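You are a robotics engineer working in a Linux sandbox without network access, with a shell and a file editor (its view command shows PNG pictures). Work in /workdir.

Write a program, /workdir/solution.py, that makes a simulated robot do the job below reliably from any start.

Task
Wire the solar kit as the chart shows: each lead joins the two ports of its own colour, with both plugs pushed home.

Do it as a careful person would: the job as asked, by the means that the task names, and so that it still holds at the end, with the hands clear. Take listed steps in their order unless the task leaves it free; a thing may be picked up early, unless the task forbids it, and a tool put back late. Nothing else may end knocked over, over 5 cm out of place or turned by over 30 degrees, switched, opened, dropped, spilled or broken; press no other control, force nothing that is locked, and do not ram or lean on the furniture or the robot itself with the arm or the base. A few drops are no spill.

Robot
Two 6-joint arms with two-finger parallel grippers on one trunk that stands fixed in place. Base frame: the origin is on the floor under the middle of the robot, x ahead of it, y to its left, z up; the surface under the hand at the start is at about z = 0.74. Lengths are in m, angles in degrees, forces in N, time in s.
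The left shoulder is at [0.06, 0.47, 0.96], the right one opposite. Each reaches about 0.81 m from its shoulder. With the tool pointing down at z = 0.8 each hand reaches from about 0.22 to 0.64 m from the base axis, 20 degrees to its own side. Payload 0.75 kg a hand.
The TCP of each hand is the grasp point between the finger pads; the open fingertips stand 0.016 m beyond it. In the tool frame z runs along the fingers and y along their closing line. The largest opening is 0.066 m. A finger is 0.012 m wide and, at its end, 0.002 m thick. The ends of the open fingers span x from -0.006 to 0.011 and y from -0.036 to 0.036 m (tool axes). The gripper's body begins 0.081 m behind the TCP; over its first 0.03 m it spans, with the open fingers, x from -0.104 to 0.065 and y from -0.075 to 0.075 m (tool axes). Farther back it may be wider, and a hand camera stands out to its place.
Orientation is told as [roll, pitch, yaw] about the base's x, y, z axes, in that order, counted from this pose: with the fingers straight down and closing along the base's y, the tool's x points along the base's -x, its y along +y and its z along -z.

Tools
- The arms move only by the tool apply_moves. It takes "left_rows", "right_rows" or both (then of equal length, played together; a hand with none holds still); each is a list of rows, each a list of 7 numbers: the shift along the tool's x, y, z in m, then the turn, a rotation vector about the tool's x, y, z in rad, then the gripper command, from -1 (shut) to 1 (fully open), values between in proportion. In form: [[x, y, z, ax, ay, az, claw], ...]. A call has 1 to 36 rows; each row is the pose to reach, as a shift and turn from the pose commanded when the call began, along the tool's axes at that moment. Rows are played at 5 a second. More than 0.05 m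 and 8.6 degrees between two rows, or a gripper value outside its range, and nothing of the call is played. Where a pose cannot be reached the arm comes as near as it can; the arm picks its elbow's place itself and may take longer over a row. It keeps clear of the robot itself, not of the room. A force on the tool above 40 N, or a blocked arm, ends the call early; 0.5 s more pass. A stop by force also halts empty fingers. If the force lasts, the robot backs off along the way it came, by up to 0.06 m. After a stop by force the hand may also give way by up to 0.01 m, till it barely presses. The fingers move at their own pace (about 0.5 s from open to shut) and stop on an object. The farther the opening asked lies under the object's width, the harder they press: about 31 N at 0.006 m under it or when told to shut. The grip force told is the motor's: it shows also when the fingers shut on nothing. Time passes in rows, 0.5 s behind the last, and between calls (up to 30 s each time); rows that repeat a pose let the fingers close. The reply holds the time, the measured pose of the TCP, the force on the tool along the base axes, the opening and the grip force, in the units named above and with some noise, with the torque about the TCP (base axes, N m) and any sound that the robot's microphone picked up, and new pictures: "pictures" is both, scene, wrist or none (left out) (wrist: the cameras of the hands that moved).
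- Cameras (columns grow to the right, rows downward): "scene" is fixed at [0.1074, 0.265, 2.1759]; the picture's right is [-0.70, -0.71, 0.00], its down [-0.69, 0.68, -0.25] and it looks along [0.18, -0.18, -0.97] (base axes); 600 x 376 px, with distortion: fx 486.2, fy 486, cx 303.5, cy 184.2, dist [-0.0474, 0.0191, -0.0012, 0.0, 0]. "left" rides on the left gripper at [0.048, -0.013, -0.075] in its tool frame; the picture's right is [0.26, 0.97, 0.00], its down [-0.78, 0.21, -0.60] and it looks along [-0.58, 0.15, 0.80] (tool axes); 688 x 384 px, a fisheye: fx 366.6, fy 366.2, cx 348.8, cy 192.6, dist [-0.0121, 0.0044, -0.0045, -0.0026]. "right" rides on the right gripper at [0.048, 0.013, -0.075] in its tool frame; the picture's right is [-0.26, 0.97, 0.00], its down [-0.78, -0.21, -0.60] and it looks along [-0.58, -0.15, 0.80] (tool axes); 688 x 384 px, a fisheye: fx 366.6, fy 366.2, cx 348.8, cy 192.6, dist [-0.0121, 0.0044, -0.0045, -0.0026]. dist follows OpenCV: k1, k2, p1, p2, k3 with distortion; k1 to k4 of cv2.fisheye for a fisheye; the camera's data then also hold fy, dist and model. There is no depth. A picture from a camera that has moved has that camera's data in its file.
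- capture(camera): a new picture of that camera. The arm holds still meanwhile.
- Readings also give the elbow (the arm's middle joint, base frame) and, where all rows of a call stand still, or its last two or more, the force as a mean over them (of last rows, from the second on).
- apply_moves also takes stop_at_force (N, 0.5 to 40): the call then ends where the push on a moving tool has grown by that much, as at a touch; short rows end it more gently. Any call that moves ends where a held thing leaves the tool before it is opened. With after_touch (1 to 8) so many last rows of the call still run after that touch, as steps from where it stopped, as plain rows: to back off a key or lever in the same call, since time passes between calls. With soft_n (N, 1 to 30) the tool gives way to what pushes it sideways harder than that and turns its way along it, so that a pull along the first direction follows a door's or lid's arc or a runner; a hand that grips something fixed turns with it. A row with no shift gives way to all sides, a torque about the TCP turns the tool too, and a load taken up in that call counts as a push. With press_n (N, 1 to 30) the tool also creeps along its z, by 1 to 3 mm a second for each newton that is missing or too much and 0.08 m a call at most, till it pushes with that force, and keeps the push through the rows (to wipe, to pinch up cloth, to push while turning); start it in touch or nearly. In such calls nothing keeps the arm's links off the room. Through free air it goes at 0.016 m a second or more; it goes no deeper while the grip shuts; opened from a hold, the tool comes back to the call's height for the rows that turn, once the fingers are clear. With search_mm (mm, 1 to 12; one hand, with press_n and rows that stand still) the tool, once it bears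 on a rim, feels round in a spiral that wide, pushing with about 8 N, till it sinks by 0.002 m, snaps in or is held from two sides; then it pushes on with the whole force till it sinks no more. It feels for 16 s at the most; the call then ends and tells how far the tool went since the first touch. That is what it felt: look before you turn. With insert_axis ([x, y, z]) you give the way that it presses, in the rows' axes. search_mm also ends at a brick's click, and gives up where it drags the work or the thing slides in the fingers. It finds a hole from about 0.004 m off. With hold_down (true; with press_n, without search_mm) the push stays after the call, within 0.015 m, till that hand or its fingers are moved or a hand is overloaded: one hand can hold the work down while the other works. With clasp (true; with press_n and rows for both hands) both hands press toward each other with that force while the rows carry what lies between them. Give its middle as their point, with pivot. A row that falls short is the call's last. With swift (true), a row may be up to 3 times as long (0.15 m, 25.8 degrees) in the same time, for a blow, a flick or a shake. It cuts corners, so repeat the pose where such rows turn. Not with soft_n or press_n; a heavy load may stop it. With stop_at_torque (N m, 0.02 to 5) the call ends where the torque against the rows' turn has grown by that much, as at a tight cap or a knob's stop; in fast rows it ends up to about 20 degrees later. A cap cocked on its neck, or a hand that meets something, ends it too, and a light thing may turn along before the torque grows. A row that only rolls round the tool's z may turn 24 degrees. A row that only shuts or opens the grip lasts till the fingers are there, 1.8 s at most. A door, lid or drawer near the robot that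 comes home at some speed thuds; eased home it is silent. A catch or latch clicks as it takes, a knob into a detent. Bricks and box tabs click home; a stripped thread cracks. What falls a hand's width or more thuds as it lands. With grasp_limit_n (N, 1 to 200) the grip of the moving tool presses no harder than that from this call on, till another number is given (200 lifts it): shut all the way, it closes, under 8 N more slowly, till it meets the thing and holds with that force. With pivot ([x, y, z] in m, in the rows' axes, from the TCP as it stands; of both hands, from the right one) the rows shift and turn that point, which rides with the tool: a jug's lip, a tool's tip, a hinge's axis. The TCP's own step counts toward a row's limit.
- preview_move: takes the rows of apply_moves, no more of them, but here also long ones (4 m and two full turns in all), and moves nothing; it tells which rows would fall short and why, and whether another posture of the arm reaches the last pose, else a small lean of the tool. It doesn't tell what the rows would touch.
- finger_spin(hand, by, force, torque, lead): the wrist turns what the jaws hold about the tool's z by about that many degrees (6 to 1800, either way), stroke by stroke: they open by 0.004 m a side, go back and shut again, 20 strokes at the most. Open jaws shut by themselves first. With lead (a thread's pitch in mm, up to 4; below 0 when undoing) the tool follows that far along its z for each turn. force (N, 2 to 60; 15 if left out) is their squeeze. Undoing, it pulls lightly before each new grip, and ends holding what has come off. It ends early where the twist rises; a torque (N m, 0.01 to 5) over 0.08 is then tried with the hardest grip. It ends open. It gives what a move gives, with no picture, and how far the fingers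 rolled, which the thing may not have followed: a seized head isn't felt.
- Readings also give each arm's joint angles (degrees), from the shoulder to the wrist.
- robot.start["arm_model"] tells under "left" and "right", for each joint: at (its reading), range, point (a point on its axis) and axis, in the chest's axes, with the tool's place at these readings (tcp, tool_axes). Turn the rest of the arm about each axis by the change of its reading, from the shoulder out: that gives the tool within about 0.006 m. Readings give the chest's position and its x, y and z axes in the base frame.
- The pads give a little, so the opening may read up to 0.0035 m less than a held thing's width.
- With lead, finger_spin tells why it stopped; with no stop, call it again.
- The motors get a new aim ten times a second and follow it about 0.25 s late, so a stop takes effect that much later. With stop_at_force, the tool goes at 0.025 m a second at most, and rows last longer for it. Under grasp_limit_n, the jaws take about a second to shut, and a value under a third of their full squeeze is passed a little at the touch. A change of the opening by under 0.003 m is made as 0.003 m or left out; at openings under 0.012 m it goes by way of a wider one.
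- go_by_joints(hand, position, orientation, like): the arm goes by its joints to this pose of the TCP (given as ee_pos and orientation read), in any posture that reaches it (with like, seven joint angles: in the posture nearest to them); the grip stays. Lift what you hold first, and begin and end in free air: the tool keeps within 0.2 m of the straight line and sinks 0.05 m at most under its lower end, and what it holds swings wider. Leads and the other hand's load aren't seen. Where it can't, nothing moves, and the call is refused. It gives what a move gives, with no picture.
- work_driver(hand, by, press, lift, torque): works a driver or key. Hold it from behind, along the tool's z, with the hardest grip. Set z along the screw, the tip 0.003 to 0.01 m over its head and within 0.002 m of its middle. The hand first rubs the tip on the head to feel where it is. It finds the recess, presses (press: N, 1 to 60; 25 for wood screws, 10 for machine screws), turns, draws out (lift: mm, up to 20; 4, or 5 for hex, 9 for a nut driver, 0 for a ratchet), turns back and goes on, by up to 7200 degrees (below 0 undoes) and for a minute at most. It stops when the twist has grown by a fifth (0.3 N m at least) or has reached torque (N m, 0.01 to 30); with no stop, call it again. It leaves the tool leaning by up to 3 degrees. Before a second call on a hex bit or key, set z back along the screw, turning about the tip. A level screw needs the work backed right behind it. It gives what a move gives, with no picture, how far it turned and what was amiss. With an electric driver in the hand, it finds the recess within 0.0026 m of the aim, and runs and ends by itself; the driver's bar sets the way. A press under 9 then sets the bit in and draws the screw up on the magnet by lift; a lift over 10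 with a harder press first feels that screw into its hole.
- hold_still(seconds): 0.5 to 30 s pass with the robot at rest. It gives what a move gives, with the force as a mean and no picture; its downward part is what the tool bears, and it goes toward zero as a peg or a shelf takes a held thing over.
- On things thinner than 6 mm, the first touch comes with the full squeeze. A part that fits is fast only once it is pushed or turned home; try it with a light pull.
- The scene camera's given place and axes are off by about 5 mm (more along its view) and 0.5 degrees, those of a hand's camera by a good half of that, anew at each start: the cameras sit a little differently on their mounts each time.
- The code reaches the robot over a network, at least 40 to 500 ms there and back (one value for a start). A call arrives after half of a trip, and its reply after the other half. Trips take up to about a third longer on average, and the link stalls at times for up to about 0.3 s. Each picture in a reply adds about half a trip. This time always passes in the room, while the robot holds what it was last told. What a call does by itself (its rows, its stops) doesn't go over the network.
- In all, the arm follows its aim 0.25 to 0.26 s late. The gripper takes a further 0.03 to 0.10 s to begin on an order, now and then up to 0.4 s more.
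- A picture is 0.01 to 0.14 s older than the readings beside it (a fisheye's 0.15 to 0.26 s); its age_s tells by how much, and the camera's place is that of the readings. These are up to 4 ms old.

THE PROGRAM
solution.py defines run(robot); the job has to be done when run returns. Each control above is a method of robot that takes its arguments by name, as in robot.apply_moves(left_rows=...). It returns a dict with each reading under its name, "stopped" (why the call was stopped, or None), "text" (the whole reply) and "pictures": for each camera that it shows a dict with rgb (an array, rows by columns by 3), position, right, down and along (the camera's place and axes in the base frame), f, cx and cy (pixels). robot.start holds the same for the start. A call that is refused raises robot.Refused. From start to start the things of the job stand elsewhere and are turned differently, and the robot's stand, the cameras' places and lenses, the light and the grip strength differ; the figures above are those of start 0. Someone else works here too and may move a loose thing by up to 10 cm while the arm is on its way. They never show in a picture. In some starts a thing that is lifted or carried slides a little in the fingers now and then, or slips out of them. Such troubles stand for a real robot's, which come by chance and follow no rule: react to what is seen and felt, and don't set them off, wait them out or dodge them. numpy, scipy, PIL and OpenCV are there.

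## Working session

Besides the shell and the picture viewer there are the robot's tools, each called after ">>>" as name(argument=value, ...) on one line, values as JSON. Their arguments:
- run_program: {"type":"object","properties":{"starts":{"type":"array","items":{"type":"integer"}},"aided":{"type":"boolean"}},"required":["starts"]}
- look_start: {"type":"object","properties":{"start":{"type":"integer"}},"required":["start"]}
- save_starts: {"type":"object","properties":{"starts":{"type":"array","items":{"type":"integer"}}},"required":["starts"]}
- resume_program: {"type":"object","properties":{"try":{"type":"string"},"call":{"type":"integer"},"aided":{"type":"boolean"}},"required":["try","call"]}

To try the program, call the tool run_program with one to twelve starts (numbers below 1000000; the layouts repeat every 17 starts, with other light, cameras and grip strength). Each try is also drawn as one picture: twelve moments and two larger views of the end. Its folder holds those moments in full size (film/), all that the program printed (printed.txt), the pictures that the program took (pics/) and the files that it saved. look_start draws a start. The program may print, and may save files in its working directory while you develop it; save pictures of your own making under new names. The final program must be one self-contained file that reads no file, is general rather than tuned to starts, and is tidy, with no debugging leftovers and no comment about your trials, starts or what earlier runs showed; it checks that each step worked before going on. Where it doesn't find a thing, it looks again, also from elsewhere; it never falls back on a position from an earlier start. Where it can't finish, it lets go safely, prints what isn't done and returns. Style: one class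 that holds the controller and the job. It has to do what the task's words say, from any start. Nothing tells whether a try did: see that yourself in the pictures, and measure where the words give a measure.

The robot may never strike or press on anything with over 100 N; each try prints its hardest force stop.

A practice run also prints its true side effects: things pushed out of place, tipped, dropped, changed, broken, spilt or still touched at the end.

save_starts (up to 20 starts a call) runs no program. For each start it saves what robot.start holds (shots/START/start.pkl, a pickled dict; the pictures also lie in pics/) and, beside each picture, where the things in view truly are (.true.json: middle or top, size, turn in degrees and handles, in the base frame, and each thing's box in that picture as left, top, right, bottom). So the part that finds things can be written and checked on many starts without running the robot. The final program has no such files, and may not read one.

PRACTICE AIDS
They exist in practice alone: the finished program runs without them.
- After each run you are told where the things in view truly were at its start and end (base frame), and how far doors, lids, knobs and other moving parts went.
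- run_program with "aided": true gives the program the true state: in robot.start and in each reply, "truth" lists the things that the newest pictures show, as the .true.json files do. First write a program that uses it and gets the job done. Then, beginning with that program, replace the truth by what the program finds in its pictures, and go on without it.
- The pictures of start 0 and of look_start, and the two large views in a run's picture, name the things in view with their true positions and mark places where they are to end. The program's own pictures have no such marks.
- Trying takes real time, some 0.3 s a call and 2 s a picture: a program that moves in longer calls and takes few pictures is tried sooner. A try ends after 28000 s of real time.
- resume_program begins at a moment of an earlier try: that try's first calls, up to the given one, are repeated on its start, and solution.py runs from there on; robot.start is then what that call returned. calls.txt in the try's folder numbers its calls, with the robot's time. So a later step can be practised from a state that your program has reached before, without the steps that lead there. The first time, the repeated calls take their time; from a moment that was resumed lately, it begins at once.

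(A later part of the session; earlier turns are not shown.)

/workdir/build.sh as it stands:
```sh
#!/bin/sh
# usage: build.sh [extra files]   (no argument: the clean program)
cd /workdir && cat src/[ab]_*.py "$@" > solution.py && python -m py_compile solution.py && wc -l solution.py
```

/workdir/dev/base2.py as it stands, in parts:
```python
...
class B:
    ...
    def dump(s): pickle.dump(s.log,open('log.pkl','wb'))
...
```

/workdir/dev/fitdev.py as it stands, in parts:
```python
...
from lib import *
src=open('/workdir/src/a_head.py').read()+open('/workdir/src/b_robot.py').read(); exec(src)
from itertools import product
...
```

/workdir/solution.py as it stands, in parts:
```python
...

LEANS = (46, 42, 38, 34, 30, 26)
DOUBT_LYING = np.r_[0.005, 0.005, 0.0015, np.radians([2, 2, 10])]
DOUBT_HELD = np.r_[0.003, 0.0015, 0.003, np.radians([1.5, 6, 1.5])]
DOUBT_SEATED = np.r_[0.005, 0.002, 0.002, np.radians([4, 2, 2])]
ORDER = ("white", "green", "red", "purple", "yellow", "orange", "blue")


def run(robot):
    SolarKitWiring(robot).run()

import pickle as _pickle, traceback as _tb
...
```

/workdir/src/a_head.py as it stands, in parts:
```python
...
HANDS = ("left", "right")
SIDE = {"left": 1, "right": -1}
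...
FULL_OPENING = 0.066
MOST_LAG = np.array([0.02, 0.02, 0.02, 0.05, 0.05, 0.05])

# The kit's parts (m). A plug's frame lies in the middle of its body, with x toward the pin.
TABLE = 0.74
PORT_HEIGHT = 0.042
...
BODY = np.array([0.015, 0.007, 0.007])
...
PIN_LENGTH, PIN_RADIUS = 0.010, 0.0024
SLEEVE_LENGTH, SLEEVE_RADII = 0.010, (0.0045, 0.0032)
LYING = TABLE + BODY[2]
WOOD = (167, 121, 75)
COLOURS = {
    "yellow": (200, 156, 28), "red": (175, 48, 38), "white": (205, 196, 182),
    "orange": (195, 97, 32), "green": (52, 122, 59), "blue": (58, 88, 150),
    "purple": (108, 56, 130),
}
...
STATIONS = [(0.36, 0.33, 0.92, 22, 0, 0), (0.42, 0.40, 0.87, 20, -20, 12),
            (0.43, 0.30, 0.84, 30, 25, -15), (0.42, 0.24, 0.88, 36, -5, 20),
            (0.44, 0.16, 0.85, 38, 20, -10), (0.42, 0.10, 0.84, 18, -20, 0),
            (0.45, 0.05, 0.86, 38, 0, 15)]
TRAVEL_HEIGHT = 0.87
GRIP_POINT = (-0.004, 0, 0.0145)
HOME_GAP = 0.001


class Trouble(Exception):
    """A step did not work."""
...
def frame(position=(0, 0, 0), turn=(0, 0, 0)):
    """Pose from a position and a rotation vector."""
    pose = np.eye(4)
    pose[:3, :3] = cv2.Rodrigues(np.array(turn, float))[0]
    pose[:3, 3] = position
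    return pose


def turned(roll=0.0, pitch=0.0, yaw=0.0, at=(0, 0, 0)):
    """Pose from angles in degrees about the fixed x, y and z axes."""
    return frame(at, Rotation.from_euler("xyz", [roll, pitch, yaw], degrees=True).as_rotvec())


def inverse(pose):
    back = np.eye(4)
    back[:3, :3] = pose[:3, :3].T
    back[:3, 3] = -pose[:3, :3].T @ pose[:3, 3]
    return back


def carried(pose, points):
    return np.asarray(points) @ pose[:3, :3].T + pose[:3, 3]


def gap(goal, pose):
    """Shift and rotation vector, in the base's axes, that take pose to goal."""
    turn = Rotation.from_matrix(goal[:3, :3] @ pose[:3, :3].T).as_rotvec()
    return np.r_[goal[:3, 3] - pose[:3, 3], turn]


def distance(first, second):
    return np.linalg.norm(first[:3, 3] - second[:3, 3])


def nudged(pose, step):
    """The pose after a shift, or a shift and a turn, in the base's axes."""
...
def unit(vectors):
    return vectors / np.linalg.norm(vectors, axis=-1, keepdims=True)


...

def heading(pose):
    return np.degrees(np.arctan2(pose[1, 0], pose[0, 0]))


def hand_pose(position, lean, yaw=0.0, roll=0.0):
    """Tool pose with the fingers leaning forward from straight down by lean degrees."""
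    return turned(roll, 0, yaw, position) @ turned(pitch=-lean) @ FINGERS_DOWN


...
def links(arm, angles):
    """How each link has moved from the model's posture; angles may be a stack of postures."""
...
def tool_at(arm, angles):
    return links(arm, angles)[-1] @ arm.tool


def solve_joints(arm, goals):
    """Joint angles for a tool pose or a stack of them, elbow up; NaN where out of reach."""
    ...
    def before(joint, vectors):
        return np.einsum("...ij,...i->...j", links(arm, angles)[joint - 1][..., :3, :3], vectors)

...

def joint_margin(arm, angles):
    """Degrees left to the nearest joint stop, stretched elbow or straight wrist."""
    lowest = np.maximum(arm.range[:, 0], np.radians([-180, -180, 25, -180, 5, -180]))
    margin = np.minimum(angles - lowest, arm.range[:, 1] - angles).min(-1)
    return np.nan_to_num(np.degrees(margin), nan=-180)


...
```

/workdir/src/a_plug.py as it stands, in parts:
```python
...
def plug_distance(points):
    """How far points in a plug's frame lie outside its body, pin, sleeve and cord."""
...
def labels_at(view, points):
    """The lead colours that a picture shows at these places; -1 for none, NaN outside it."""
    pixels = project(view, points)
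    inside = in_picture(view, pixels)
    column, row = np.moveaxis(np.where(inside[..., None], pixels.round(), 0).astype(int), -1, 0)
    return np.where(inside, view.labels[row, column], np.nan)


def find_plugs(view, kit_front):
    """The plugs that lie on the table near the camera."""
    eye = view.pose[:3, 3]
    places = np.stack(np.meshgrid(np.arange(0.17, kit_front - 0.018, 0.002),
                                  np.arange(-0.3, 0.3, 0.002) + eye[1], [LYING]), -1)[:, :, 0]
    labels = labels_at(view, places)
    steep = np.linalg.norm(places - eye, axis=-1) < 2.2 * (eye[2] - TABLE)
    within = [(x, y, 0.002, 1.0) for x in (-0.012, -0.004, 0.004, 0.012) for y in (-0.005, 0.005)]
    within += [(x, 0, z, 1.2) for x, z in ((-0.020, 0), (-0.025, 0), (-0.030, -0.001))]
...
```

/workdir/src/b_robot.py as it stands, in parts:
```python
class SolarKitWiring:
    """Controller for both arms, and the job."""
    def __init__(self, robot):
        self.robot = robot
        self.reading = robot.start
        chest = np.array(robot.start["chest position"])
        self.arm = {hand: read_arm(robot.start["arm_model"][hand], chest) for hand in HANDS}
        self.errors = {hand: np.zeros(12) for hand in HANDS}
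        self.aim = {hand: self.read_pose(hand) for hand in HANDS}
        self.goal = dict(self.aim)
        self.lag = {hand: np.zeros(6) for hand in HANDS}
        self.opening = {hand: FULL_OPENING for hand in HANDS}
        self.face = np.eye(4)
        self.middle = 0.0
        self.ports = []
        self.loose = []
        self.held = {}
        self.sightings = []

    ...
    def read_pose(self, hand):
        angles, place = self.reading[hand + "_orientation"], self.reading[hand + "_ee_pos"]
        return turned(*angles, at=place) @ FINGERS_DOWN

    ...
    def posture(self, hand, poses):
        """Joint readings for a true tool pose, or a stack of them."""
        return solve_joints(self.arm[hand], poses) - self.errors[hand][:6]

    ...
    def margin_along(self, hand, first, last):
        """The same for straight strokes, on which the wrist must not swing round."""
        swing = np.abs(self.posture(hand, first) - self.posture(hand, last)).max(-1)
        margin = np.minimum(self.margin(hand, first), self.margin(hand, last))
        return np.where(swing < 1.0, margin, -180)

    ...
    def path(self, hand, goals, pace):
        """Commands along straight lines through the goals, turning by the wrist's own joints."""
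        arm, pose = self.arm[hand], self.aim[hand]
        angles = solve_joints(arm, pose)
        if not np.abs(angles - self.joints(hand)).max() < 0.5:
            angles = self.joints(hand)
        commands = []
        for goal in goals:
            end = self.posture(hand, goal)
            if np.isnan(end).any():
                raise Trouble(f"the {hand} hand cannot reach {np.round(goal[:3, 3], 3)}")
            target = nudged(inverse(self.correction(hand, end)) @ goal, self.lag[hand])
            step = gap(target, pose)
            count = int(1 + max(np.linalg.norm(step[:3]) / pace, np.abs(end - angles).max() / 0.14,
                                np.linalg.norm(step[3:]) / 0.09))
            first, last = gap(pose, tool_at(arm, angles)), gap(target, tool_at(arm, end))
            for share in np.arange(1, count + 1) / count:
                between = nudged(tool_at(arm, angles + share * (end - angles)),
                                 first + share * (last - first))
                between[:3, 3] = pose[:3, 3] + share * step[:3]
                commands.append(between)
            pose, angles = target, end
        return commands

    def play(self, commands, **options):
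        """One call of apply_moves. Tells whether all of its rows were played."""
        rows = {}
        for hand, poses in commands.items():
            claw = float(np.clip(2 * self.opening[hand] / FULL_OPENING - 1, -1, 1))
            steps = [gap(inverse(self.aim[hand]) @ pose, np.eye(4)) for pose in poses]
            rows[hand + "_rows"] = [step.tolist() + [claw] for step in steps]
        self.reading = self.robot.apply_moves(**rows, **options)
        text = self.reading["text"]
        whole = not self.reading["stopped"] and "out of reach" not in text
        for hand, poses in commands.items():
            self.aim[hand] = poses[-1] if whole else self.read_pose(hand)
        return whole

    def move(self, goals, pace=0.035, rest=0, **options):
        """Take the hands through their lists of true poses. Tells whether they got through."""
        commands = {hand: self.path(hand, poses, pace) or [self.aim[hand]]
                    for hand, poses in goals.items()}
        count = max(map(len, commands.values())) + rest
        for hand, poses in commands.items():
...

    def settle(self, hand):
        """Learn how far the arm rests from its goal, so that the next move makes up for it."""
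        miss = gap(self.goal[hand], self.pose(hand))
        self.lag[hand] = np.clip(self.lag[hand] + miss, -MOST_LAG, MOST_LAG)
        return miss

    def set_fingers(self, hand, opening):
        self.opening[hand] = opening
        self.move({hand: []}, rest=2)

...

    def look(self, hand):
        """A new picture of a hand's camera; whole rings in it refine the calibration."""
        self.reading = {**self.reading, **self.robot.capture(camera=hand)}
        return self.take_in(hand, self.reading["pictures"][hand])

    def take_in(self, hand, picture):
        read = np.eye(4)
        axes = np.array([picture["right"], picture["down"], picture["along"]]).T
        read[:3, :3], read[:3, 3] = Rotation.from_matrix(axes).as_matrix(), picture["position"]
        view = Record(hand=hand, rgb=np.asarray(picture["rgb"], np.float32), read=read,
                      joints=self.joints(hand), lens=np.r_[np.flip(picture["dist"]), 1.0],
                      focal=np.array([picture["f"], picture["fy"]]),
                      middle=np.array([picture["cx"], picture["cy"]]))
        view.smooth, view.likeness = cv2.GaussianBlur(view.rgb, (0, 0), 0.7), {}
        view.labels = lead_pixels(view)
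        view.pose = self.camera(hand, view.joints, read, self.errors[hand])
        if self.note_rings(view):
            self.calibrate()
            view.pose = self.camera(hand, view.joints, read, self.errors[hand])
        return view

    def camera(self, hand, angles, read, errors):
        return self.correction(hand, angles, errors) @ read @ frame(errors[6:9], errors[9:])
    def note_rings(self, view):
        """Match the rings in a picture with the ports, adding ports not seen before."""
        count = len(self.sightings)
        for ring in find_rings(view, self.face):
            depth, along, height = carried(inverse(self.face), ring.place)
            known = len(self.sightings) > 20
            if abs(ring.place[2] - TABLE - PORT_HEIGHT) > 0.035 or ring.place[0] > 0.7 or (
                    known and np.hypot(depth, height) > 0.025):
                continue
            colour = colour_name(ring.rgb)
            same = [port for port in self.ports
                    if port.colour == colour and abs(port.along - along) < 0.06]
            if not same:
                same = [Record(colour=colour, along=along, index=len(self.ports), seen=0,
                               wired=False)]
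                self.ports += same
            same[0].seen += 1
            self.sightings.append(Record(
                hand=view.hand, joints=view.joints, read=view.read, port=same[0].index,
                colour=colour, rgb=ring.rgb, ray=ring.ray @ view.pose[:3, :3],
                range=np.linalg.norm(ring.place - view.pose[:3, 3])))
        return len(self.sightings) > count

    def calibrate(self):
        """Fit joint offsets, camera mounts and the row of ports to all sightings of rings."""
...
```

View /workdir/dev/o.png

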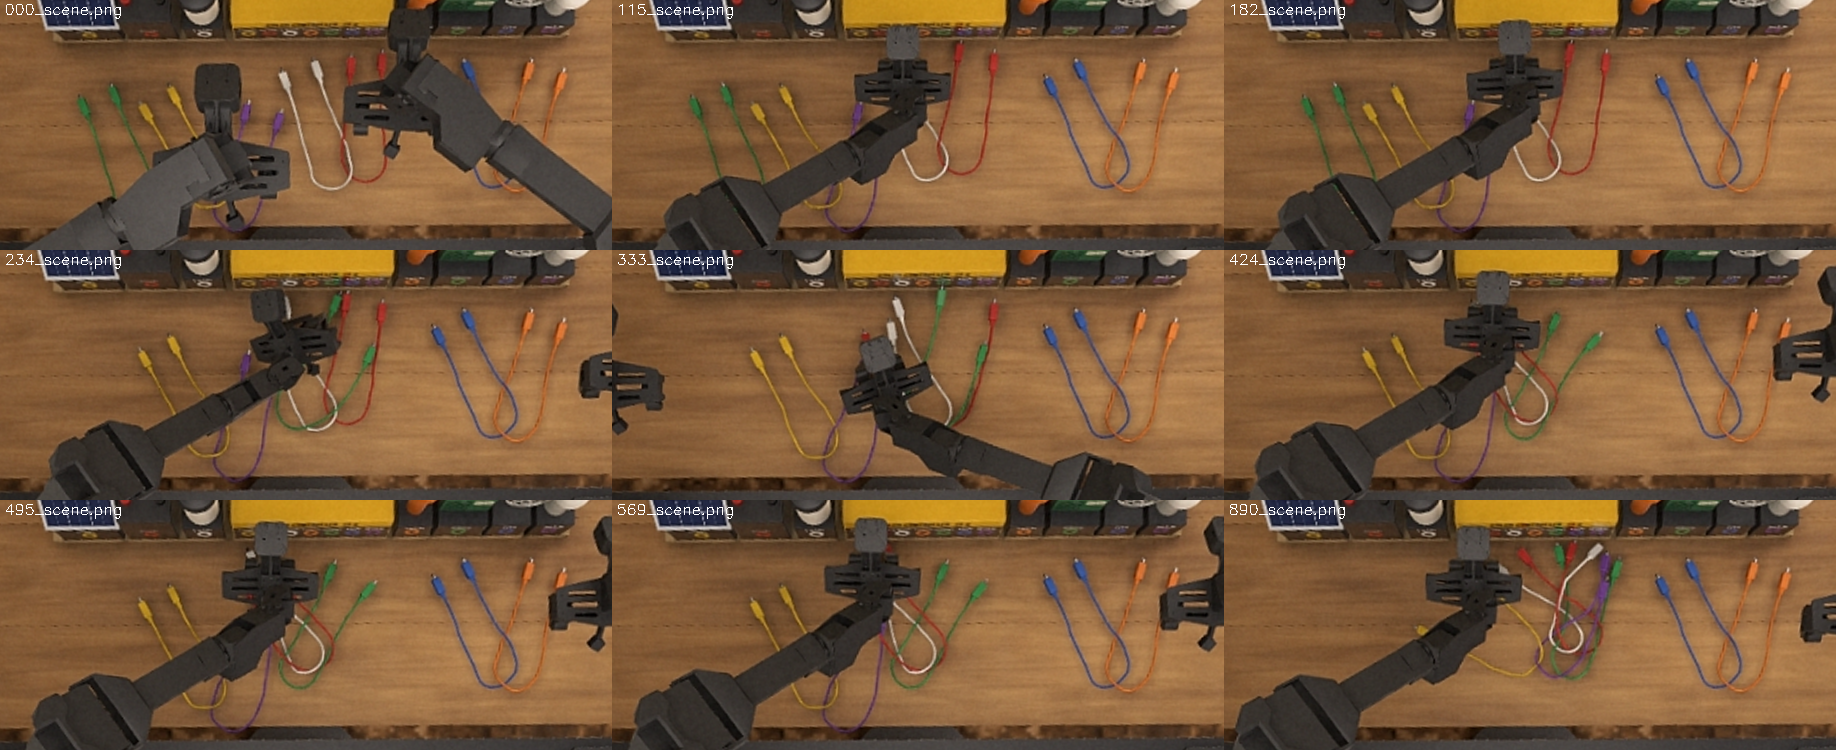

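```bash
cd /workdir && cp src/b_zjob.py dev/b_zjob_v1.py && python - <<'E'
import re
p='src/a_head.py'; s=open(p).read()
s=s.replace('''MOST_LAG = np.array([0.02, 0.02, 0.02, 0.05, 0.05, 0.05])
''','''MOST_LAG = np.array([0.02, 0.02, 0.02, 0.05, 0.05, 0.05])
JOINT_STIFFNESS = np.array([70.0, 130.0, 180.0, 55.0, 150.0, 30.0])
MOST_WAIST_TORQUE = 8.0
''')
s=s.replace('''LYING = TABLE + BODY[2]
''','''PIN_TIP = np.array([BODY[0] + PIN_LENGTH, 0, 0])
LEAD_REACH = 0.40
LYING = TABLE + BODY[2]
TABLE_BACK, TABLE_HALF_WIDTH = 0.2, 0.58
''')
s=s.replace('''HOME_GAP = 0.001
''','''LEANS = (46, 42, 38, 34, 30, 26)
NARROW_OPENING = 0.025
HOME_GAP = 0.001
PUSH_FORCES = (3, 9, 14, 18, 22, 25, 27)

# How far a plug may be from where it is expected, along and about its own axes.
DOUBT_LYING = np.r_[0.005, 0.005, 0.0015, np.radians([2, 3, 10])]
DOUBT_HELD = np.r_[0.003, 0.0015, 0.003, np.radians([1.5, 6, 1.5])]
DOUBT_SEATED = np.r_[0.005, 0.0005, 0.0005, np.radians([4, 1, 1])]
''')
s=s.replace('''def joint_margin(arm, angles):''','''def levers(arm, angles, point):
    """How a point on the tool moves with each joint."""
    return np.array([np.cross(link[:3, :3] @ axis, point - carried(link, centre))
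                     for link, axis, centre in zip(links(arm, angles), arm.axes, arm.points)])


def joint_margin(arm, angles):''')
s=s.replace('''def heading(pose):''','''def shifted(pose, x=0.0, y=0.0, z=0.0):
    """The pose, or a stack of poses, after a shift along its own axes."""
    return pose @ frame((x, y, z))


def raised(pose, height):
    return frame((0, 0, height)) @ pose


def heading(pose):''')
open(p,'w').write(s)

p='src/a_plug.py'; s=open(p).read()
i=s.index('def find_plugs(')
s=s[:i]+'''def hidden_by(view, pose, points, beyond=0.002):
    """Whether the camera sees these points through a plug at this pose, or close by it."""
    eye, points = (carried(inverse(pose), place) for place in (view.pose[:3, 3], points))
    along = np.linalg.norm(eye) + np.arange(-0.03, 0.031, 0.003)[:, None]
    return plug_distance(eye + unit(points - eye)[..., None, :] * along).min(-1) < beyond


def crowding(view, plug):
    """Share of the room that the fingers need at a plug in which other things lie."""
    beside, top = (carried(plug.pose, list(product(np.arange(-0.02, 0.015, 0.002), across, [z])))
                   for across, z in ((np.r_[-16:-8:2, 10:18:2] / 1000, -0.003),
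                                     ((-0.003, 0, 0.003), BODY[2])))
    cords = labels_at(view, beside[~hidden_by(view, plug.pose, beside)]) >= 0
    over = labels_at(view, top[hidden_by(view, plug.pose, top, -0.001)])
    return cords.mean() + np.mean((over >= 0) & (over != list(COLOURS).index(plug.colour)))


def find_plugs(view, kit_front, seated):
    """The plugs that lie on the table near the camera, leaving out the seated ones."""
    eye = view.pose[:3, 3]
    places = np.stack(np.meshgrid(np.arange(TABLE_BACK, kit_front - 0.008, 0.002),
                                  np.arange(-0.3, 0.3, 0.002) + eye[1], [LYING]), -1)[:, :, 0]
    labels = labels_at(view, places)
    near = np.linalg.norm(places - eye, axis=-1) < 1.6 * (eye[2] - TABLE)
    near &= np.abs(places[..., 1]) < TABLE_HALF_WIDTH
    within = [(x, y, 0.002, 1.0) for x in (-0.012, -0.004, 0.004, 0.012) for y in (-0.005, 0.005)]
    within += [(x, 0, z, 1.2) for x, z in ((-0.020, 0), (-0.025, 0), (-0.030, -0.001))]
    around = [(x, y, 0, -0.6) for x in (-0.026, -0.010, 0.010) for y in (-0.014, 0.014)]
    around += [(0.026, y, 0, -1.0) for y in (-0.004, 0, 0.004)]
    probes, worth = np.split(np.array(within + around), [3], axis=1)
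    yaws = np.arange(0, 360, 10)
    probes = np.array([carried(turned(yaw=yaw), probes) for yaw in yaws])
    doubt = np.r_[0.005, 0.005, 0.001, np.radians([2, 2, 15])]
    plugs = []
    for index, colour in enumerate(COLOURS):
        middles = places[ndimage.binary_erosion(labels == index, np.ones((4, 4))) & near]
        middles = middles[::1 + len(middles) // 600]
        for other in seated:
            if other.colour == colour:
                middles = middles[~hidden_by(view, other.pose, middles)]
        match = (labels_at(view, middles[:, None, None] + probes) == index) @ worth[:, 0]
        for _ in range(4):
            if not match.size or match.max() < 6.5:
                break
            place, turn = np.unravel_index(match.argmax(), match.shape)
            plug = fit_plug(view, colour, turned(yaw=yaws[turn], at=middles[place]), doubt)
            match[np.linalg.norm(middles - middles[place], axis=1) < 0.008] = 0
            if plug.score > 0.55 and all(plug_distance(carried(
                    inverse(other.pose), plug.pose[:3, 3])) > 0.004 for other in plugs):
                plug.crowding = crowding(view, plug)
                plugs.append(plug)
                match[plug_distance(carried(inverse(plug.pose), middles)) < 0.005] = 0
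    return plugs


def next_aim(misses):
    """Where a hole most likely is, across a port, given where the pin did not go in."""
    places = np.stack(np.meshgrid(*[np.arange(-0.004, 0.0041, 0.00025)] * 2), -1)
    chance = np.exp(-0.5 * (places ** 2).sum(-1) / 0.0012 ** 2)
    for miss in misses:
        chance *= 1 - 0.85 * np.exp(-(((places - miss) ** 2).sum(-1) / 0.0018 ** 2) ** 2)
    return places.reshape(-1, 2)[ndimage.gaussian_filter(chance, 4).argmax()]
'''
open(p,'w').write(s)

p='src/b_robot.py'; s=open(p).read()
a=s.index("            count = int(1 + max(np.linalg.norm(step[:3]) / pace"); b=s.index("            pose, angles = target, end")
s=s[:a]+'''            first, last = gap(pose, tool_at(arm, angles)), gap(target, tool_at(arm, end))
            shares = np.linspace(0, 1, 21)
            turns = Rotation.from_matrix(
                tool_at(arm, angles + np.outer(shares, end - angles))[:, :3, :3])
            turn = 20 * (turns[1:] * turns[:-1].inv()).magnitude().max()
            count = int(1 + max(np.linalg.norm(step[:3]) / pace, np.abs(end - angles).max() / 0.16,
                                (turn + np.linalg.norm((last - first)[3:])) / 0.13))
            for share in np.arange(1, count + 1) / count:
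                between = nudged(tool_at(arm, angles + share * (end - angles)),
                                 first + share * (last - first))
                between[:3, 3] = pose[:3, 3] + share * step[:3]
                commands.append(between)
'''+s[b:]
s=s.replace('''        self.reading = self.robot.apply_moves(**rows, **options)
        text = self.reading["text"]
        whole = not self.reading["stopped"] and "out of reach" not in text
        for hand, poses in commands.items():
            self.aim[hand] = poses[-1] if whole else self.read_pose(hand)
        return whole
''','''        try:
            self.reading = self.robot.apply_moves(**rows, **options)
        except self.robot.Refused as refusal:
            raise Trouble(f"a move was refused: {refusal}") from None
        whole = not self.reading["stopped"] and "out of reach" not in self.reading["text"]
        for hand in HANDS:
            if not whole:
                self.aim[hand] = self.read_pose(hand)
            elif hand in commands:
                self.aim[hand] = commands[hand][-1]
        return whole
''')
s=s.replace('''    def settle(self, hand):
        """Learn how far the arm rests from its goal, so that the next move makes up for it."""
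        miss = gap(self.goal[hand], self.pose(hand))
        self.lag[hand] = np.clip(self.lag[hand] + miss, -MOST_LAG, MOST_LAG)
        return miss
''','''    def settle(self, hand, share=1.0):
        """Learn how far the arm rests from its goal, so that the next move makes up for it."""
        miss = gap(self.goal[hand], self.pose(hand))
        self.lag[hand] = np.clip(self.lag[hand] + share * miss, -MOST_LAG, MOST_LAG)

    def stroke(self, hand, *goals, pace=0.012):
        if not self.move({hand: list(goals)}, pace, rest=1):
            raise Trouble(f"the {hand} hand was stopped on its way")
''')
a=s.index("    def look(self, hand):"); b=s.index("    def take_in(")
s=s[:a]+'''    def look(self, hand, at_ports=False):
        """A new picture of a hand's camera; one of the ports also refines the calibration."""
        view = self.take_in(hand, self.robot.capture(camera=hand)["pictures"][hand])
        if at_ports and self.note_rings(view):
            self.calibrate()
            view.pose = self.camera(hand, view.joints, view.read, self.errors[hand])
        return view

'''+s[b:]
s=s.replace('''        if self.note_rings(view):
            self.calibrate()
            view.pose = self.camera(hand, view.joints, read, self.errors[hand])
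        return view

    def camera''','''        return view

    def camera''')
s=s.replace('''        self.loose = []
        self.held = {}''','''        self.loose = []
        self.held = {}''')
s=s.replace('''                same = [Record(colour=colour, along=along, index=len(self.ports), seen=0,
                               wired=False)]''','''                same = [Record(colour=colour, along=along, index=len(self.ports), seen=0,
                               roll=0, wired=False)]''')
open(p,'w').write(s)
E
cat > src/b_zjob.py <<'E'

    def survey_kit(self):
        """Look at the ports from many sides, which calibrates both arms."""
        routes = {"left": STATIONS, "right": STATIONS[:1] + STATIONS[:0:-1]}
        for stations in zip(*routes.values()):
            self.move({hand: [hand_pose((x, SIDE[hand] * y, z), lean, SIDE[hand] * yaw,
                                        SIDE[hand] * roll)]
                       for hand, (x, y, z, lean, yaw, roll) in zip(HANDS, stations)}, rest=2)
            for hand in HANDS:
                self.look(hand, at_ports=True)
        places = np.sort([port.along for colour in COLOURS for port in self.ports_of(colour)])
        self.middle = np.median(places)

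    def ports_of(self, colour):
        """The two ports of a colour, from left to right."""
        ports = sorted((port for port in self.ports if port.colour == colour),
                       key=lambda port: -port.seen)
        return sorted(ports[:2], key=lambda port: -port.along)

    def home(self, port, roll=None):
        """The pose of a plug that is pushed home in a port."""
        return self.face @ turned(port.roll if roll is None else roll,
                                  at=(-BODY[0] - HOME_GAP, port.along, 0))

    # ------------------------------------------------------------ getting about

    def travel(self, hand, *goals):
        """Up, across and down to the goals, with the other hand out of the way."""
        other = HANDS[hand == "left"]
        if SIDE[hand] * (goals[-1][1, 3] - self.goal[other][1, 3]) < 0.38:
            self.park(other)
        self.lag[hand] = np.zeros(6)
        route = [pose.copy() for pose in (self.pose(hand), goals[0])]
        for pose in route:
            pose[0, 3] = min(pose[0, 3], self.face[0, 3] - 0.06)
            pose[2, 3] = max(pose[2, 3], TRAVEL_HEIGHT)
        self.stroke(hand, *route, *goals, pace=0.03 if hand in self.held else 0.042)

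    def park(self, hand):
        self.travel(hand, hand_pose((0.35, SIDE[hand] * 0.40, 0.92), 0))

    # ------------------------------------------------------------ finding plugs

    def scan(self, place, yaw=0.0):
        """Look down on a place on the table and note the plugs that lie there."""
        hand = min(HANDS, key=lambda hand: abs(self.goal[hand][1, 3] - place[1])
                   + (SIDE[hand] * place[1] < -0.06))
        pose = shifted(hand_pose((*place[:2], LYING), 0, yaw), 0.07, -SIDE[hand] * 0.02, -0.17)
        pose[0, 3] = np.clip(pose[0, 3], 0.26, self.face[0, 3] - 0.1)
        self.opening[hand] = FULL_OPENING
        self.travel(hand, pose)
        view = self.look(hand)
        seated = [Record(colour=port.colour, pose=self.home(port))
                  for port in self.ports if port.wired]
        view.plugs = find_plugs(view, self.face[0, 3], seated)
        for plug in view.plugs:
            plug.aside = np.linalg.norm(plug.pose[:2, 3] - place[:2])
        self.loose = view.plugs + [
            old for old in self.loose
            if all(new.colour != old.colour or distance(new.pose, old.pose) > 0.03
                   for new in view.plugs)]
        return view

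    def find(self, colour):
        """The loose plugs of a colour as they lie now, from left to right."""
        wired = [port for port in self.ports_of(colour) if port.wired]
        hints = [plug.pose[:2, 3] for plug in self.loose if plug.colour == colour][:2 - len(wired)]
        if hints and np.ptp(hints, axis=0).max() < 0.12:
            hints = [np.mean(hints, 0)]
        likely = np.mean(hints, 0) if hints else np.array([0.42, wired[0].along if wired else 0])
        elsewhere = [np.array([0.42, y]) for y in np.arange(-0.48, 0.5, 0.16)
                     if all(abs(y - port.along) < LEAD_REACH + 0.1 for port in wired)]
        elsewhere.sort(key=lambda place: np.linalg.norm(place - likely))
        looks = [(place, 0) for place in hints + elsewhere]
        looks += [(place - (0.1, 0), 35 * np.sign(place[1])) for place in elsewhere]
        found = []
        for count, (place, yaw) in enumerate(looks, 1):
            plugs = [plug for plug in self.scan(place, yaw).plugs if plug.colour == colour]
            if plugs and min(plug.aside for plug in plugs) > 0.09:
                nearest = min(plugs, key=lambda plug: plug.aside).pose[:2, 3]
                plugs = [plug for plug in self.scan(nearest, yaw).plugs if plug.colour == colour]
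            found += [plug for plug in plugs
                      if all(distance(plug.pose, other.pose) > 0.012 for other in found)]
            if len(found) >= 2 - len(wired) or (found and count >= len(hints)):
                found = sorted(found, key=lambda plug: -plug.score)[:2 - len(wired)]
                self.loose = found + [plug for plug in self.loose if plug.colour != colour]
                return sorted(found, key=lambda plug: -plug.pose[1, 3])
        raise Trouble(f"no loose {colour} plug was found")

    # ------------------------------------------------------------ planning

    def grips(self, hand, poses, leans, turns=(0,)):
        """Ways to grip plugs at these poses: the hold, the twist that eases it and its worth."""
        options = []
        for lean, turn, twist in product(leans, turns, (0, -9, 9)):
            hold = hand_pose(GRIP_POINT, lean, turn)
            grasp = poses @ turned(yaw=twist) @ hold
            margin = self.margin_along(hand, shifted(grasp, z=-0.05), grasp)
            worth = np.minimum(margin, 10) - 0.15 * abs(lean - 42) - 0.4 * abs(twist) - turn / 60
            options.append(Record(hand=hand, hold=hold, twist=twist,
                                  worth=np.where(margin > 2, worth, -np.inf)))
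        return options

    def roll_for(self, hand, hold, port):
        """The roll about the pin that suits the arm best at a port, and its worth."""
        rolls = np.arange(-30, 31, 10)
        homes = np.array([self.home(port, roll) for roll in rolls])
        margin = self.margin_along(hand, shifted(homes, -0.05) @ hold, homes @ hold)
        pushing = joint_margin(self.arm[hand], self.posture(hand, shifted(homes, 0.015) @ hold))
        margin = np.minimum(margin, pushing)
        worth = np.where(margin > 3, np.minimum(margin, 12) - 0.15 * np.abs(rolls), -np.inf)
        return rolls[worth.argmax()], worth.max()

    def direct_grips(self, poses, port):
        """Grips with which plugs at these poses can go straight into the port."""
        options = [grip for hand in HANDS for grip in self.grips(hand, poses, LEANS)]
        for grip in options:
            if grip.worth.max() > -np.inf:
                grip.worth = grip.worth + self.roll_for(grip.hand, grip.hold, port)[1]
        return options

    def direct_grip(self, plug, port):
        best = max(self.direct_grips(plug.pose, port), key=lambda grip: grip.worth)
        return best if best.worth > -np.inf else None

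    # ------------------------------------------------------------ handling a plug

    def pick(self, plug, grip):
        """Grip a plug by its sides and lift it."""
        hand, hold = grip.hand, turned(yaw=grip.twist) @ grip.hold
        self.opening[hand] = NARROW_OPENING + 0.0004 * abs(grip.twist)
        self.travel(hand, *(shifted(plug.pose @ hold, z=-back) for back in (0.09, 0.05)))
        self.settle(hand)
        seen = fit_plug(self.look(hand), plug.colour, plug.pose, DOUBT_LYING)
        if seen.score < 0.55:
            raise Trouble(f"the {plug.colour} plug is not where it was")
        lying = turned(yaw=heading(seen.pose), at=seen.pose[:3, 3])
        lying[2, 3] = max(lying[2, 3], LYING)
        for back in (0.026, 0.010, 0):
            self.stroke(hand, shifted(lying @ hold, z=-back))
            self.settle(hand, 0.6)
        self.set_fingers(hand, 0.0)
        if not 0.0115 < self.reading[hand + "_opening"] < 0.0145:
            raise Trouble(f"the {plug.colour} plug is not squarely in the fingers")
        self.loose = [other for other in self.loose if other is not plug]
        self.held[hand] = Record(colour=plug.colour, hold=grip.hold.copy())
        self.held[hand].hold[[0, 2], 3] = (inverse(lying) @ self.pose(hand))[[0, 2], 3]

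    def held_pose(self, hand):
        return self.pose(hand) @ inverse(self.held[hand].hold)

    def measure_hold(self, hand, at_ports=False):
        """Look how the plug sits in the fingers."""
        held = self.held[hand]
        if self.reading[hand + "_opening"] < 0.008:
            raise Trouble(f"the {held.colour} plug has slipped out")
        view = self.look(hand, at_ports)
        plug = fit_plug(view, held.colour, self.held_pose(hand), DOUBT_HELD)
        if plug.score < 0.7:
            for x, pitch in product((-0.006, 0, 0.006), (-20, 0, 20)):
                guess = self.held_pose(hand) @ turned(pitch=pitch, at=(x, 0, 0))
                other = fit_plug(view, held.colour, guess, DOUBT_HELD)
                plug = other if other.score > plug.score + 0.05 else plug
        if plug.score < 0.5:
            raise Trouble(f"the {held.colour} plug has slipped")
        held.hold = inverse(plug.pose) @ self.pose(hand)

    def let_go(self, hand):
        """Open the fingers and draw them back along their own line."""
        self.set_fingers(hand, NARROW_OPENING)
        self.held.pop(hand, None)
        self.move({hand: [shifted(self.pose(hand), z=-0.055)]}, pace=0.015, rest=1)

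    def lay_down(self, hand, spot):
        held = self.held[hand]
        self.travel(hand, raised(spot, 0.04) @ held.hold)
        self.settle(hand)
        self.measure_hold(hand)
        self.stroke(hand, raised(spot, 0.015) @ held.hold)
        self.settle(hand, 0.6)
        self.stroke(hand, raised(spot, 0.001) @ held.hold)
        self.let_go(hand)
        self.loose.insert(0, Record(colour=held.colour, pose=spot))

    def pin_at(self, hand, port):
        """How far the held pin is short of home, and how far across the port's axis."""
        x, *across = carried(inverse(self.home(port)) @ self.held_pose(hand), PIN_TIP) - PIN_TIP
        return -x, np.array(across)

    def holding(self, hand, port, short, across=(0, 0)):
        """The tool's pose that holds the plug there."""
        return shifted(self.home(port), -short, *across) @ self.held[hand].hold

    def press(self, hand, port, short, across, force):
        """Push along the pin, by aiming each soft joint as far on as that force bends it."""
        arm, (ahead, aside) = self.arm[hand], self.face[:3, :2].T
        angles = solve_joints(arm, self.holding(hand, port, short, across))
        lever = levers(arm, angles, carried(self.held_pose(hand), PIN_TIP))
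        waist = force * lever[0] @ ahead
        excess = waist - np.clip(waist, -MOST_WAIST_TORQUE, MOST_WAIST_TORQUE)
        load = force * ahead - aside * excess / (lever[0] @ aside)
        self.move({hand: [tool_at(arm, angles + lever @ load / JOINT_STIFFNESS)]}, 0.008, rest=1)

    def push(self, hand, port, aim):
        """Push ever harder till the plug snaps in, unless the pin has missed the hole."""
        short, across = PIN_LENGTH, aim
        for force in PUSH_FORCES:
            self.press(hand, port, min(short, PIN_LENGTH) - 0.001, (across + aim) / 2, force)
            before, (short, across) = short, self.pin_at(hand, port)
            if "snap" in self.reading["text"]:
                return True
            stuck = force > PUSH_FORCES[0] and before - short < 0.0004
            if stuck and (short > 0.0065 or np.linalg.norm(self.reading[hand + "_force"]) > 33):
                break
        return False

    def insert(self, hand, port):
        """Line the held plug up with the port and push it home; after a miss, try beside it."""
        colour = self.held[hand].colour
        port.roll, _ = self.roll_for(hand, self.held[hand].hold, port)
        self.travel(hand, raised(self.holding(hand, port, 0.085), 0.03),
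                    self.holding(hand, port, 0.075), self.holding(hand, port, 0.05))
        misses = []
        while True:
            self.settle(hand)
            self.measure_hold(hand, at_ports=True)
            aim = next_aim(misses)
            for short, share in ((0.026, 0.8), (0.020, 0.5), (0.0165, 0.5), (0.0135, 0.5)):
                self.stroke(hand, self.holding(hand, port, short, aim), pace=0.007)
                self.settle(hand, share)
            self.stroke(hand, self.holding(hand, port, PIN_LENGTH, aim))
            snapped = self.push(hand, port, aim)
            short, across = self.pin_at(hand, port)
            self.press(hand, port, short, across, 0)
            if snapped or short < 0.0065:
                break
            misses.append(across)
            self.stroke(hand, self.holding(hand, port, 0.07), self.holding(hand, port, 0.05),
                        pace=0.015)
            if len(misses) > 6:
                raise Trouble(f"the {colour} plug did not find its hole")
        self.let_go(hand)
        plug = fit_plug(self.look(hand), colour, self.home(port), DOUBT_SEATED)
        port.wired = snapped and plug.score > 0.4

    # ------------------------------------------------------------ the job

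    def relay(self, plug, port):
        """Lay a plug on a free spot from which a hand can take it to its port."""
        spots = np.array([turned(yaw=yaw, at=(x, y, LYING)) for yaw in (-40, -20, 0, 20, 40)
                          for x in np.arange(0.30, self.face[0, 3] - 0.08, 0.015)
                          for y in np.arange(-0.12, 0.121, 0.01)])
        onward = np.max([grip.worth for grip in self.direct_grips(spots, port)], 0)
        onward += 50 * np.sign(port.along) * spots[:, 1, 3]
        view = self.scan(np.array([0.40, 0.0]))
        near = np.array(list(product(np.arange(-0.04, 0.031, 0.002), np.arange(-0.03, 0.031, 0.002),
                                     [-0.004], [1])))
        taken = ~(labels_at(view, np.einsum("nij,kj->nki", spots, near)[..., :3]) < 0)
        room = np.where(taken, plug_distance(near[:, :3]), 0.02).min(1)
        best = Record(worth=-np.inf)
        for hand in HANDS:
            for grip in self.grips(hand, plug.pose, LEANS[::2] + (20, 10, 0), (0, 180)):
                if grip.worth > -np.inf:
                    grasps = spots @ grip.hold
                    margin = self.margin_along(hand, raised(grasps, 0.04), grasps)
                    worth = grip.worth + onward + np.minimum(margin, 10) + 1000 * room
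                    worth = np.where(margin > 2, worth, -np.inf)
                    if worth.max() > best.worth:
                        best = Record(worth=worth.max(), grip=grip, spot=spots[worth.argmax()])
        if best.worth == -np.inf:
            raise Trouble(f"no hand can take the {plug.colour} plug")
        self.pick(plug, best.grip)
        self.lay_down(best.grip.hand, best.spot)

    def tow(self, hand, mate):
        """Carry the held plug so far out that its cord draws the other plug to the middle."""
        out = turned(at=(0.40, SIDE[hand] * (LEAD_REACH + 0.02), TRAVEL_HEIGHT - 0.02))
        self.travel(hand, out @ self.held[hand].hold)
        mate.pose = frame((0.38, 0, LYING))

    def advance(self, colour):
        """Take one plug of a lead to its port, or nearer to it."""
        ports = [port for port in self.ports_of(colour) if not port.wired]
        plugs = self.find(colour)
        middle = np.mean([plug.pose[1, 3] for plug in plugs])
        port = max(ports, key=lambda port: abs(port.along - middle))
        plug = max(plugs, key=lambda plug: 0.03 * np.sign(port.along - middle)
                   * np.sign(plug.pose[1, 3] - middle) - plug.crowding
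                   + 0.1 * (self.direct_grip(plug, port) is not None)
                   - abs(plug.pose[1, 3] - port.along) / 4)
        grip = self.direct_grip(plug, port)
        if not grip:
            return self.relay(plug, port)
        self.pick(plug, grip)
        for mate, other in product(plugs, ports):
            if mate is not plug and other is not port and SIDE[grip.hand] * mate.pose[1, 3] < 0:
                if not self.direct_grip(mate, other):
                    self.tow(grip.hand, mate)
        self.insert(grip.hand, port)

    def wire(self, colour):
        for _ in range(7):
            if all(port.wired for port in self.ports_of(colour)):
                return
            try:
                self.advance(colour)
            except Trouble as trouble:
                print(trouble)
                for hand in HANDS:
                    if self.opening[hand] < 0.02:
                        self.let_go(hand)

    def run(self):
        if not self.ports:
            self.survey_kit()
            for y in (0.0, 0.2, 0.4, -0.2, -0.4):
                self.scan(np.array([0.42, y]))
            self.order = sorted(COLOURS, key=lambda colour: min(
                [abs(plug.pose[1, 3]) for plug in self.loose if plug.colour == colour], default=1))
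        for colour in self.order:
            self.wire(colour)
        for hand in HANDS:
            self.park(hand)


def run(robot):
    SolarKitWiring(robot).run()
E
cat > src/z_dev.py <<'E'


# ======================= development wrapper
import pickle as _pickle, time as _time, traceback as _tb, sys as _sys, os as _os
np.set_printoptions(linewidth=220,suppress=True,precision=1)
_LOG=dict(calls=[],views=[],fits=[],events=[])
class _Abort(Exception): pass
class _Robot:
    def __init__(s,r): s.r=r; s.start=r.start; s.Refused=r.Refused; s.n=0; s.truth=[]
    def __getattr__(s,name):
        f=getattr(s.r,name)
        def call(**k):
            try: rep=f(**k)
            finally: s.n+=1
            s.truth=rep.get('truth',[])
            _LOG['calls'].append((name,k,{'n':s.n,**{a:b for a,b in rep.items() if a!='pictures'}}))
            if name=='capture':
                p=rep['pictures'][k['camera']]
                _LOG.setdefault('pics',{})[s.n]=dict(p,rgb=cv2.imencode('.png',np.asarray(p['rgb'],np.uint8))[1],truth=s.truth)
            return rep
        return call
def _say(w,*a): print('%3d %5.0f'%(w.robot.n,w.reading['t']),*a)
def _extra(r): return [l[:110] for l in r['text'].split('\n') if not l.startswith(('left_','right_','t:','chest','left joints','right joints','stops so far','taken','truth'))] or ''
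def _wrap(name,before=None,after=None):
    if not hasattr(SolarKitWiring,name): return
    f=getattr(SolarKitWiring,name)
    def g(w,*a,**k):
        if before: before(w,*a,**k)
        r=f(w,*a,**k)
        if after: after(w,r,*a,**k)
        return r
    setattr(SolarKitWiring,name,g)
def _callers():
    f=_sys._getframe(2); out=[]
    while f:
        if not f.f_code.co_name.startswith(('_','<')) and f.f_code.co_name not in ('g','move','stroke'): out.append(f.f_code.co_name)
        f=f.f_back
    return out
def _state(w,hand):
    m=gap(w.goal[hand],w.pose(hand)); r=w.reading
    return '%s P%s miss%s F%s op %.1f'%(hand[0],(w.pose(hand)[:3,3]*1000).round(),m[:3]*1000,np.round(r[hand+'_force']),r[hand+'_opening']*1000)
def _view(w,v,hand,*a,**k):
    v.n=w.robot.n; v.tool=w.pose(hand)
    _LOG['views'].append({k:x for k,x in vars(v).items() if k in ('n','hand','pose','read','joints','lens','focal','middle','tool')})
    _LOG['views'][-1].update(caller=_callers()[0],face=w.face,seated=[(p.colour,w.home(p)) for p in w.ports if p.wired])
_wrap('look',after=_view)
def _moved(w,ok,goals,*a,**k):
    caller=_callers()[0]
    for hand in goals:
        if caller=='insert' and hand in w.held:
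            s,c=w.pin_at(hand,w._port); w._trail.append('%.1f(%.1f,%.1f)'%(s*1000,*(c*1000)))
        if caller!='press' and (not ok or caller in _VERBOSE or _extra(w.reading)): _say(w,'    ',caller,_state(w,hand),_extra(w.reading))
_VERBOSE={'set_fingers'}
_wrap('move',after=_moved)
def _pressed(w,r,hand,port,short,across,force):
    s,c=w.pin_at(hand,port); t=w.reading['text']
    w._trail.append('F%d:%.1f(%.1f,%.1f)[%.0f]%s'%(force,s*1000,*(c*1000),np.linalg.norm(w.reading[hand+'_force']),_extra(w.reading)))
    if force==0: _say(w,'     push',' '.join(w._trail)); w._trail=[]
_wrap('press',after=_pressed)
_fit_plug=fit_plug
def fit_plug(view,colour,guess,doubt,*a,**k):
    r=_fit_plug(view,colour,guess,doubt,*a,**k); caller=_sys._getframe(1).f_code.co_name
    _LOG['fits'].append(dict(n=getattr(view,'n',None) or _W.robot.n,caller=caller,colour=colour,guess=guess,doubt=doubt,pose=r.pose,score=r.score))
    if caller!='find_plugs':
        d=gap(inverse(guess)@r.pose,np.eye(4)); print('%3d       '%_W.robot.n,'    fit',caller,colour,'%.2f'%r.score,d[:3]*1000,np.degrees(d[3:]),_true(r))
    return r
def _true(p):
    T=[t for t in _W.robot.truth if t['name']==p.colour+' plug']
    if not T: return ''
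    t=min(T,key=lambda t:np.linalg.norm(t['centre']-p.pose[:3,3])); return 'true%s yaw%+.0f tilt%d'%(((t['centre']-p.pose[:3,3])*1000).round(),(t['yaw']-heading(p.pose))%180-90,t['tilt'])
_pp=lambda p:'%s(%.0f,%.0f,%.0f)%.2f/%.2f'%(p.colour[:3],p.pose[0,3]*1000,p.pose[1,3]*1000,heading(p.pose),p.score,getattr(p,'crowding',0))
_lean=lambda h:np.degrees(np.arctan2(h[0,2],-h[2,2]))
_wrap('scan',after=lambda w,v,place,*a,**k:_say(w,'  scan',v.hand[0],(np.array(place[:2])*1000).round(),' '.join(map(_pp,v.plugs))))
_wrap('pick',before=lambda w,p,g,*a,**k:_say(w,'PICK',g.hand,_pp(p),'lean %.0f twist %d at %.0f worth %.1f'%(_lean(g.hold),g.twist,g.hold[0,3]*1000,g.worth)))
def _ins(w,hand,port):
    w._port=port; w._trail=[]; _say(w,'INSERT',hand,port.colour,'%.0f'%(port.along*1000),'roll %.0f worth %.1f'%w.roll_for(hand,w.held[hand].hold,port))
_wrap('insert',before=_ins,after=lambda w,r,hand,port:_say(w,'WIRED' if port.wired else 'NOT WIRED',port.colour))
_wrap('lay_down',before=lambda w,hand,s,*a:_say(w,'LAY',hand,s[:2,3]*1000,'%.0f'%heading(s)))
_wrap('tow',before=lambda w,hand,*a:_say(w,'TOW',hand))
def _cal(w,*a):
    _say(w,'CAL',len(w.sightings),w.face[:3,3]*1000,'%.2f'%heading(w.face),' '.join('%s%d/%d'%(p.colour[:3],round(float(p.along)*1000),p.seen) for p in sorted(w.ports,key=lambda p:-p.along)))
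_wrap('survey_kit',after=_cal)
def _checkpoint(w,*a):
    if _SCENE: w.robot.capture(camera='scene')
    _say(w,'== ADVANCE',*a); _pickle.dump({k:v for k,v in vars(w).items() if k not in ('robot','reading')},open('ck_%d.pkl'%w.robot.n,'wb'))
    w._steps=getattr(w,'_steps',0)+1
    if w._steps-1.5*sum(p.wired for p in w.ports)>_PATIENCE: raise _Abort()
_SCENE=True; _PATIENCE=9
_wrap('advance',before=_checkpoint)
def run(robot):
    global _W
    t=_time.process_time(); _W=w=SolarKitWiring(_Robot(robot))
    if robot.start['t']>1:
        name=open('/workdir/dev/resume.txt').read().strip(); vars(w).update(_pickle.load(open(name,'rb'))); w._steps=1.5*sum(p.wired for p in w.ports)
        w.robot.n=int(name.split('ck_')[1][:-4])
    try: w.run()
    except Exception: print(_tb.format_exc())
    _cal(w); print('cpu %.0f'%(_time.process_time()-t),'wired',sum(p.wired for p in w.ports))
    w.robot.capture(camera='scene')
    _LOG['end']=dict(face=w.face,errors=w.errors,ports=[vars(p) for p in w.ports],sightings=[vars(s) for s in w.sightings])
    _pickle.dump(_LOG,open('log.pkl','wb'))
E
./build.sh src/z_dev.py; head -5 runs/007*/pics/022_left.json 2>/dev/null | cut -c1-400; grep -n "Record" src/a_head.py | head -3
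```

```text
1115 solution.py
7:from types import SimpleNamespace as Record
155:    return Record(at=np.radians(model["at"])[JOINTS], range=np.radians(model["range"])[JOINTS],
309:                rings.append(Record(flat=middle, rgb=colour, ray=unit(toward(middle)),
```

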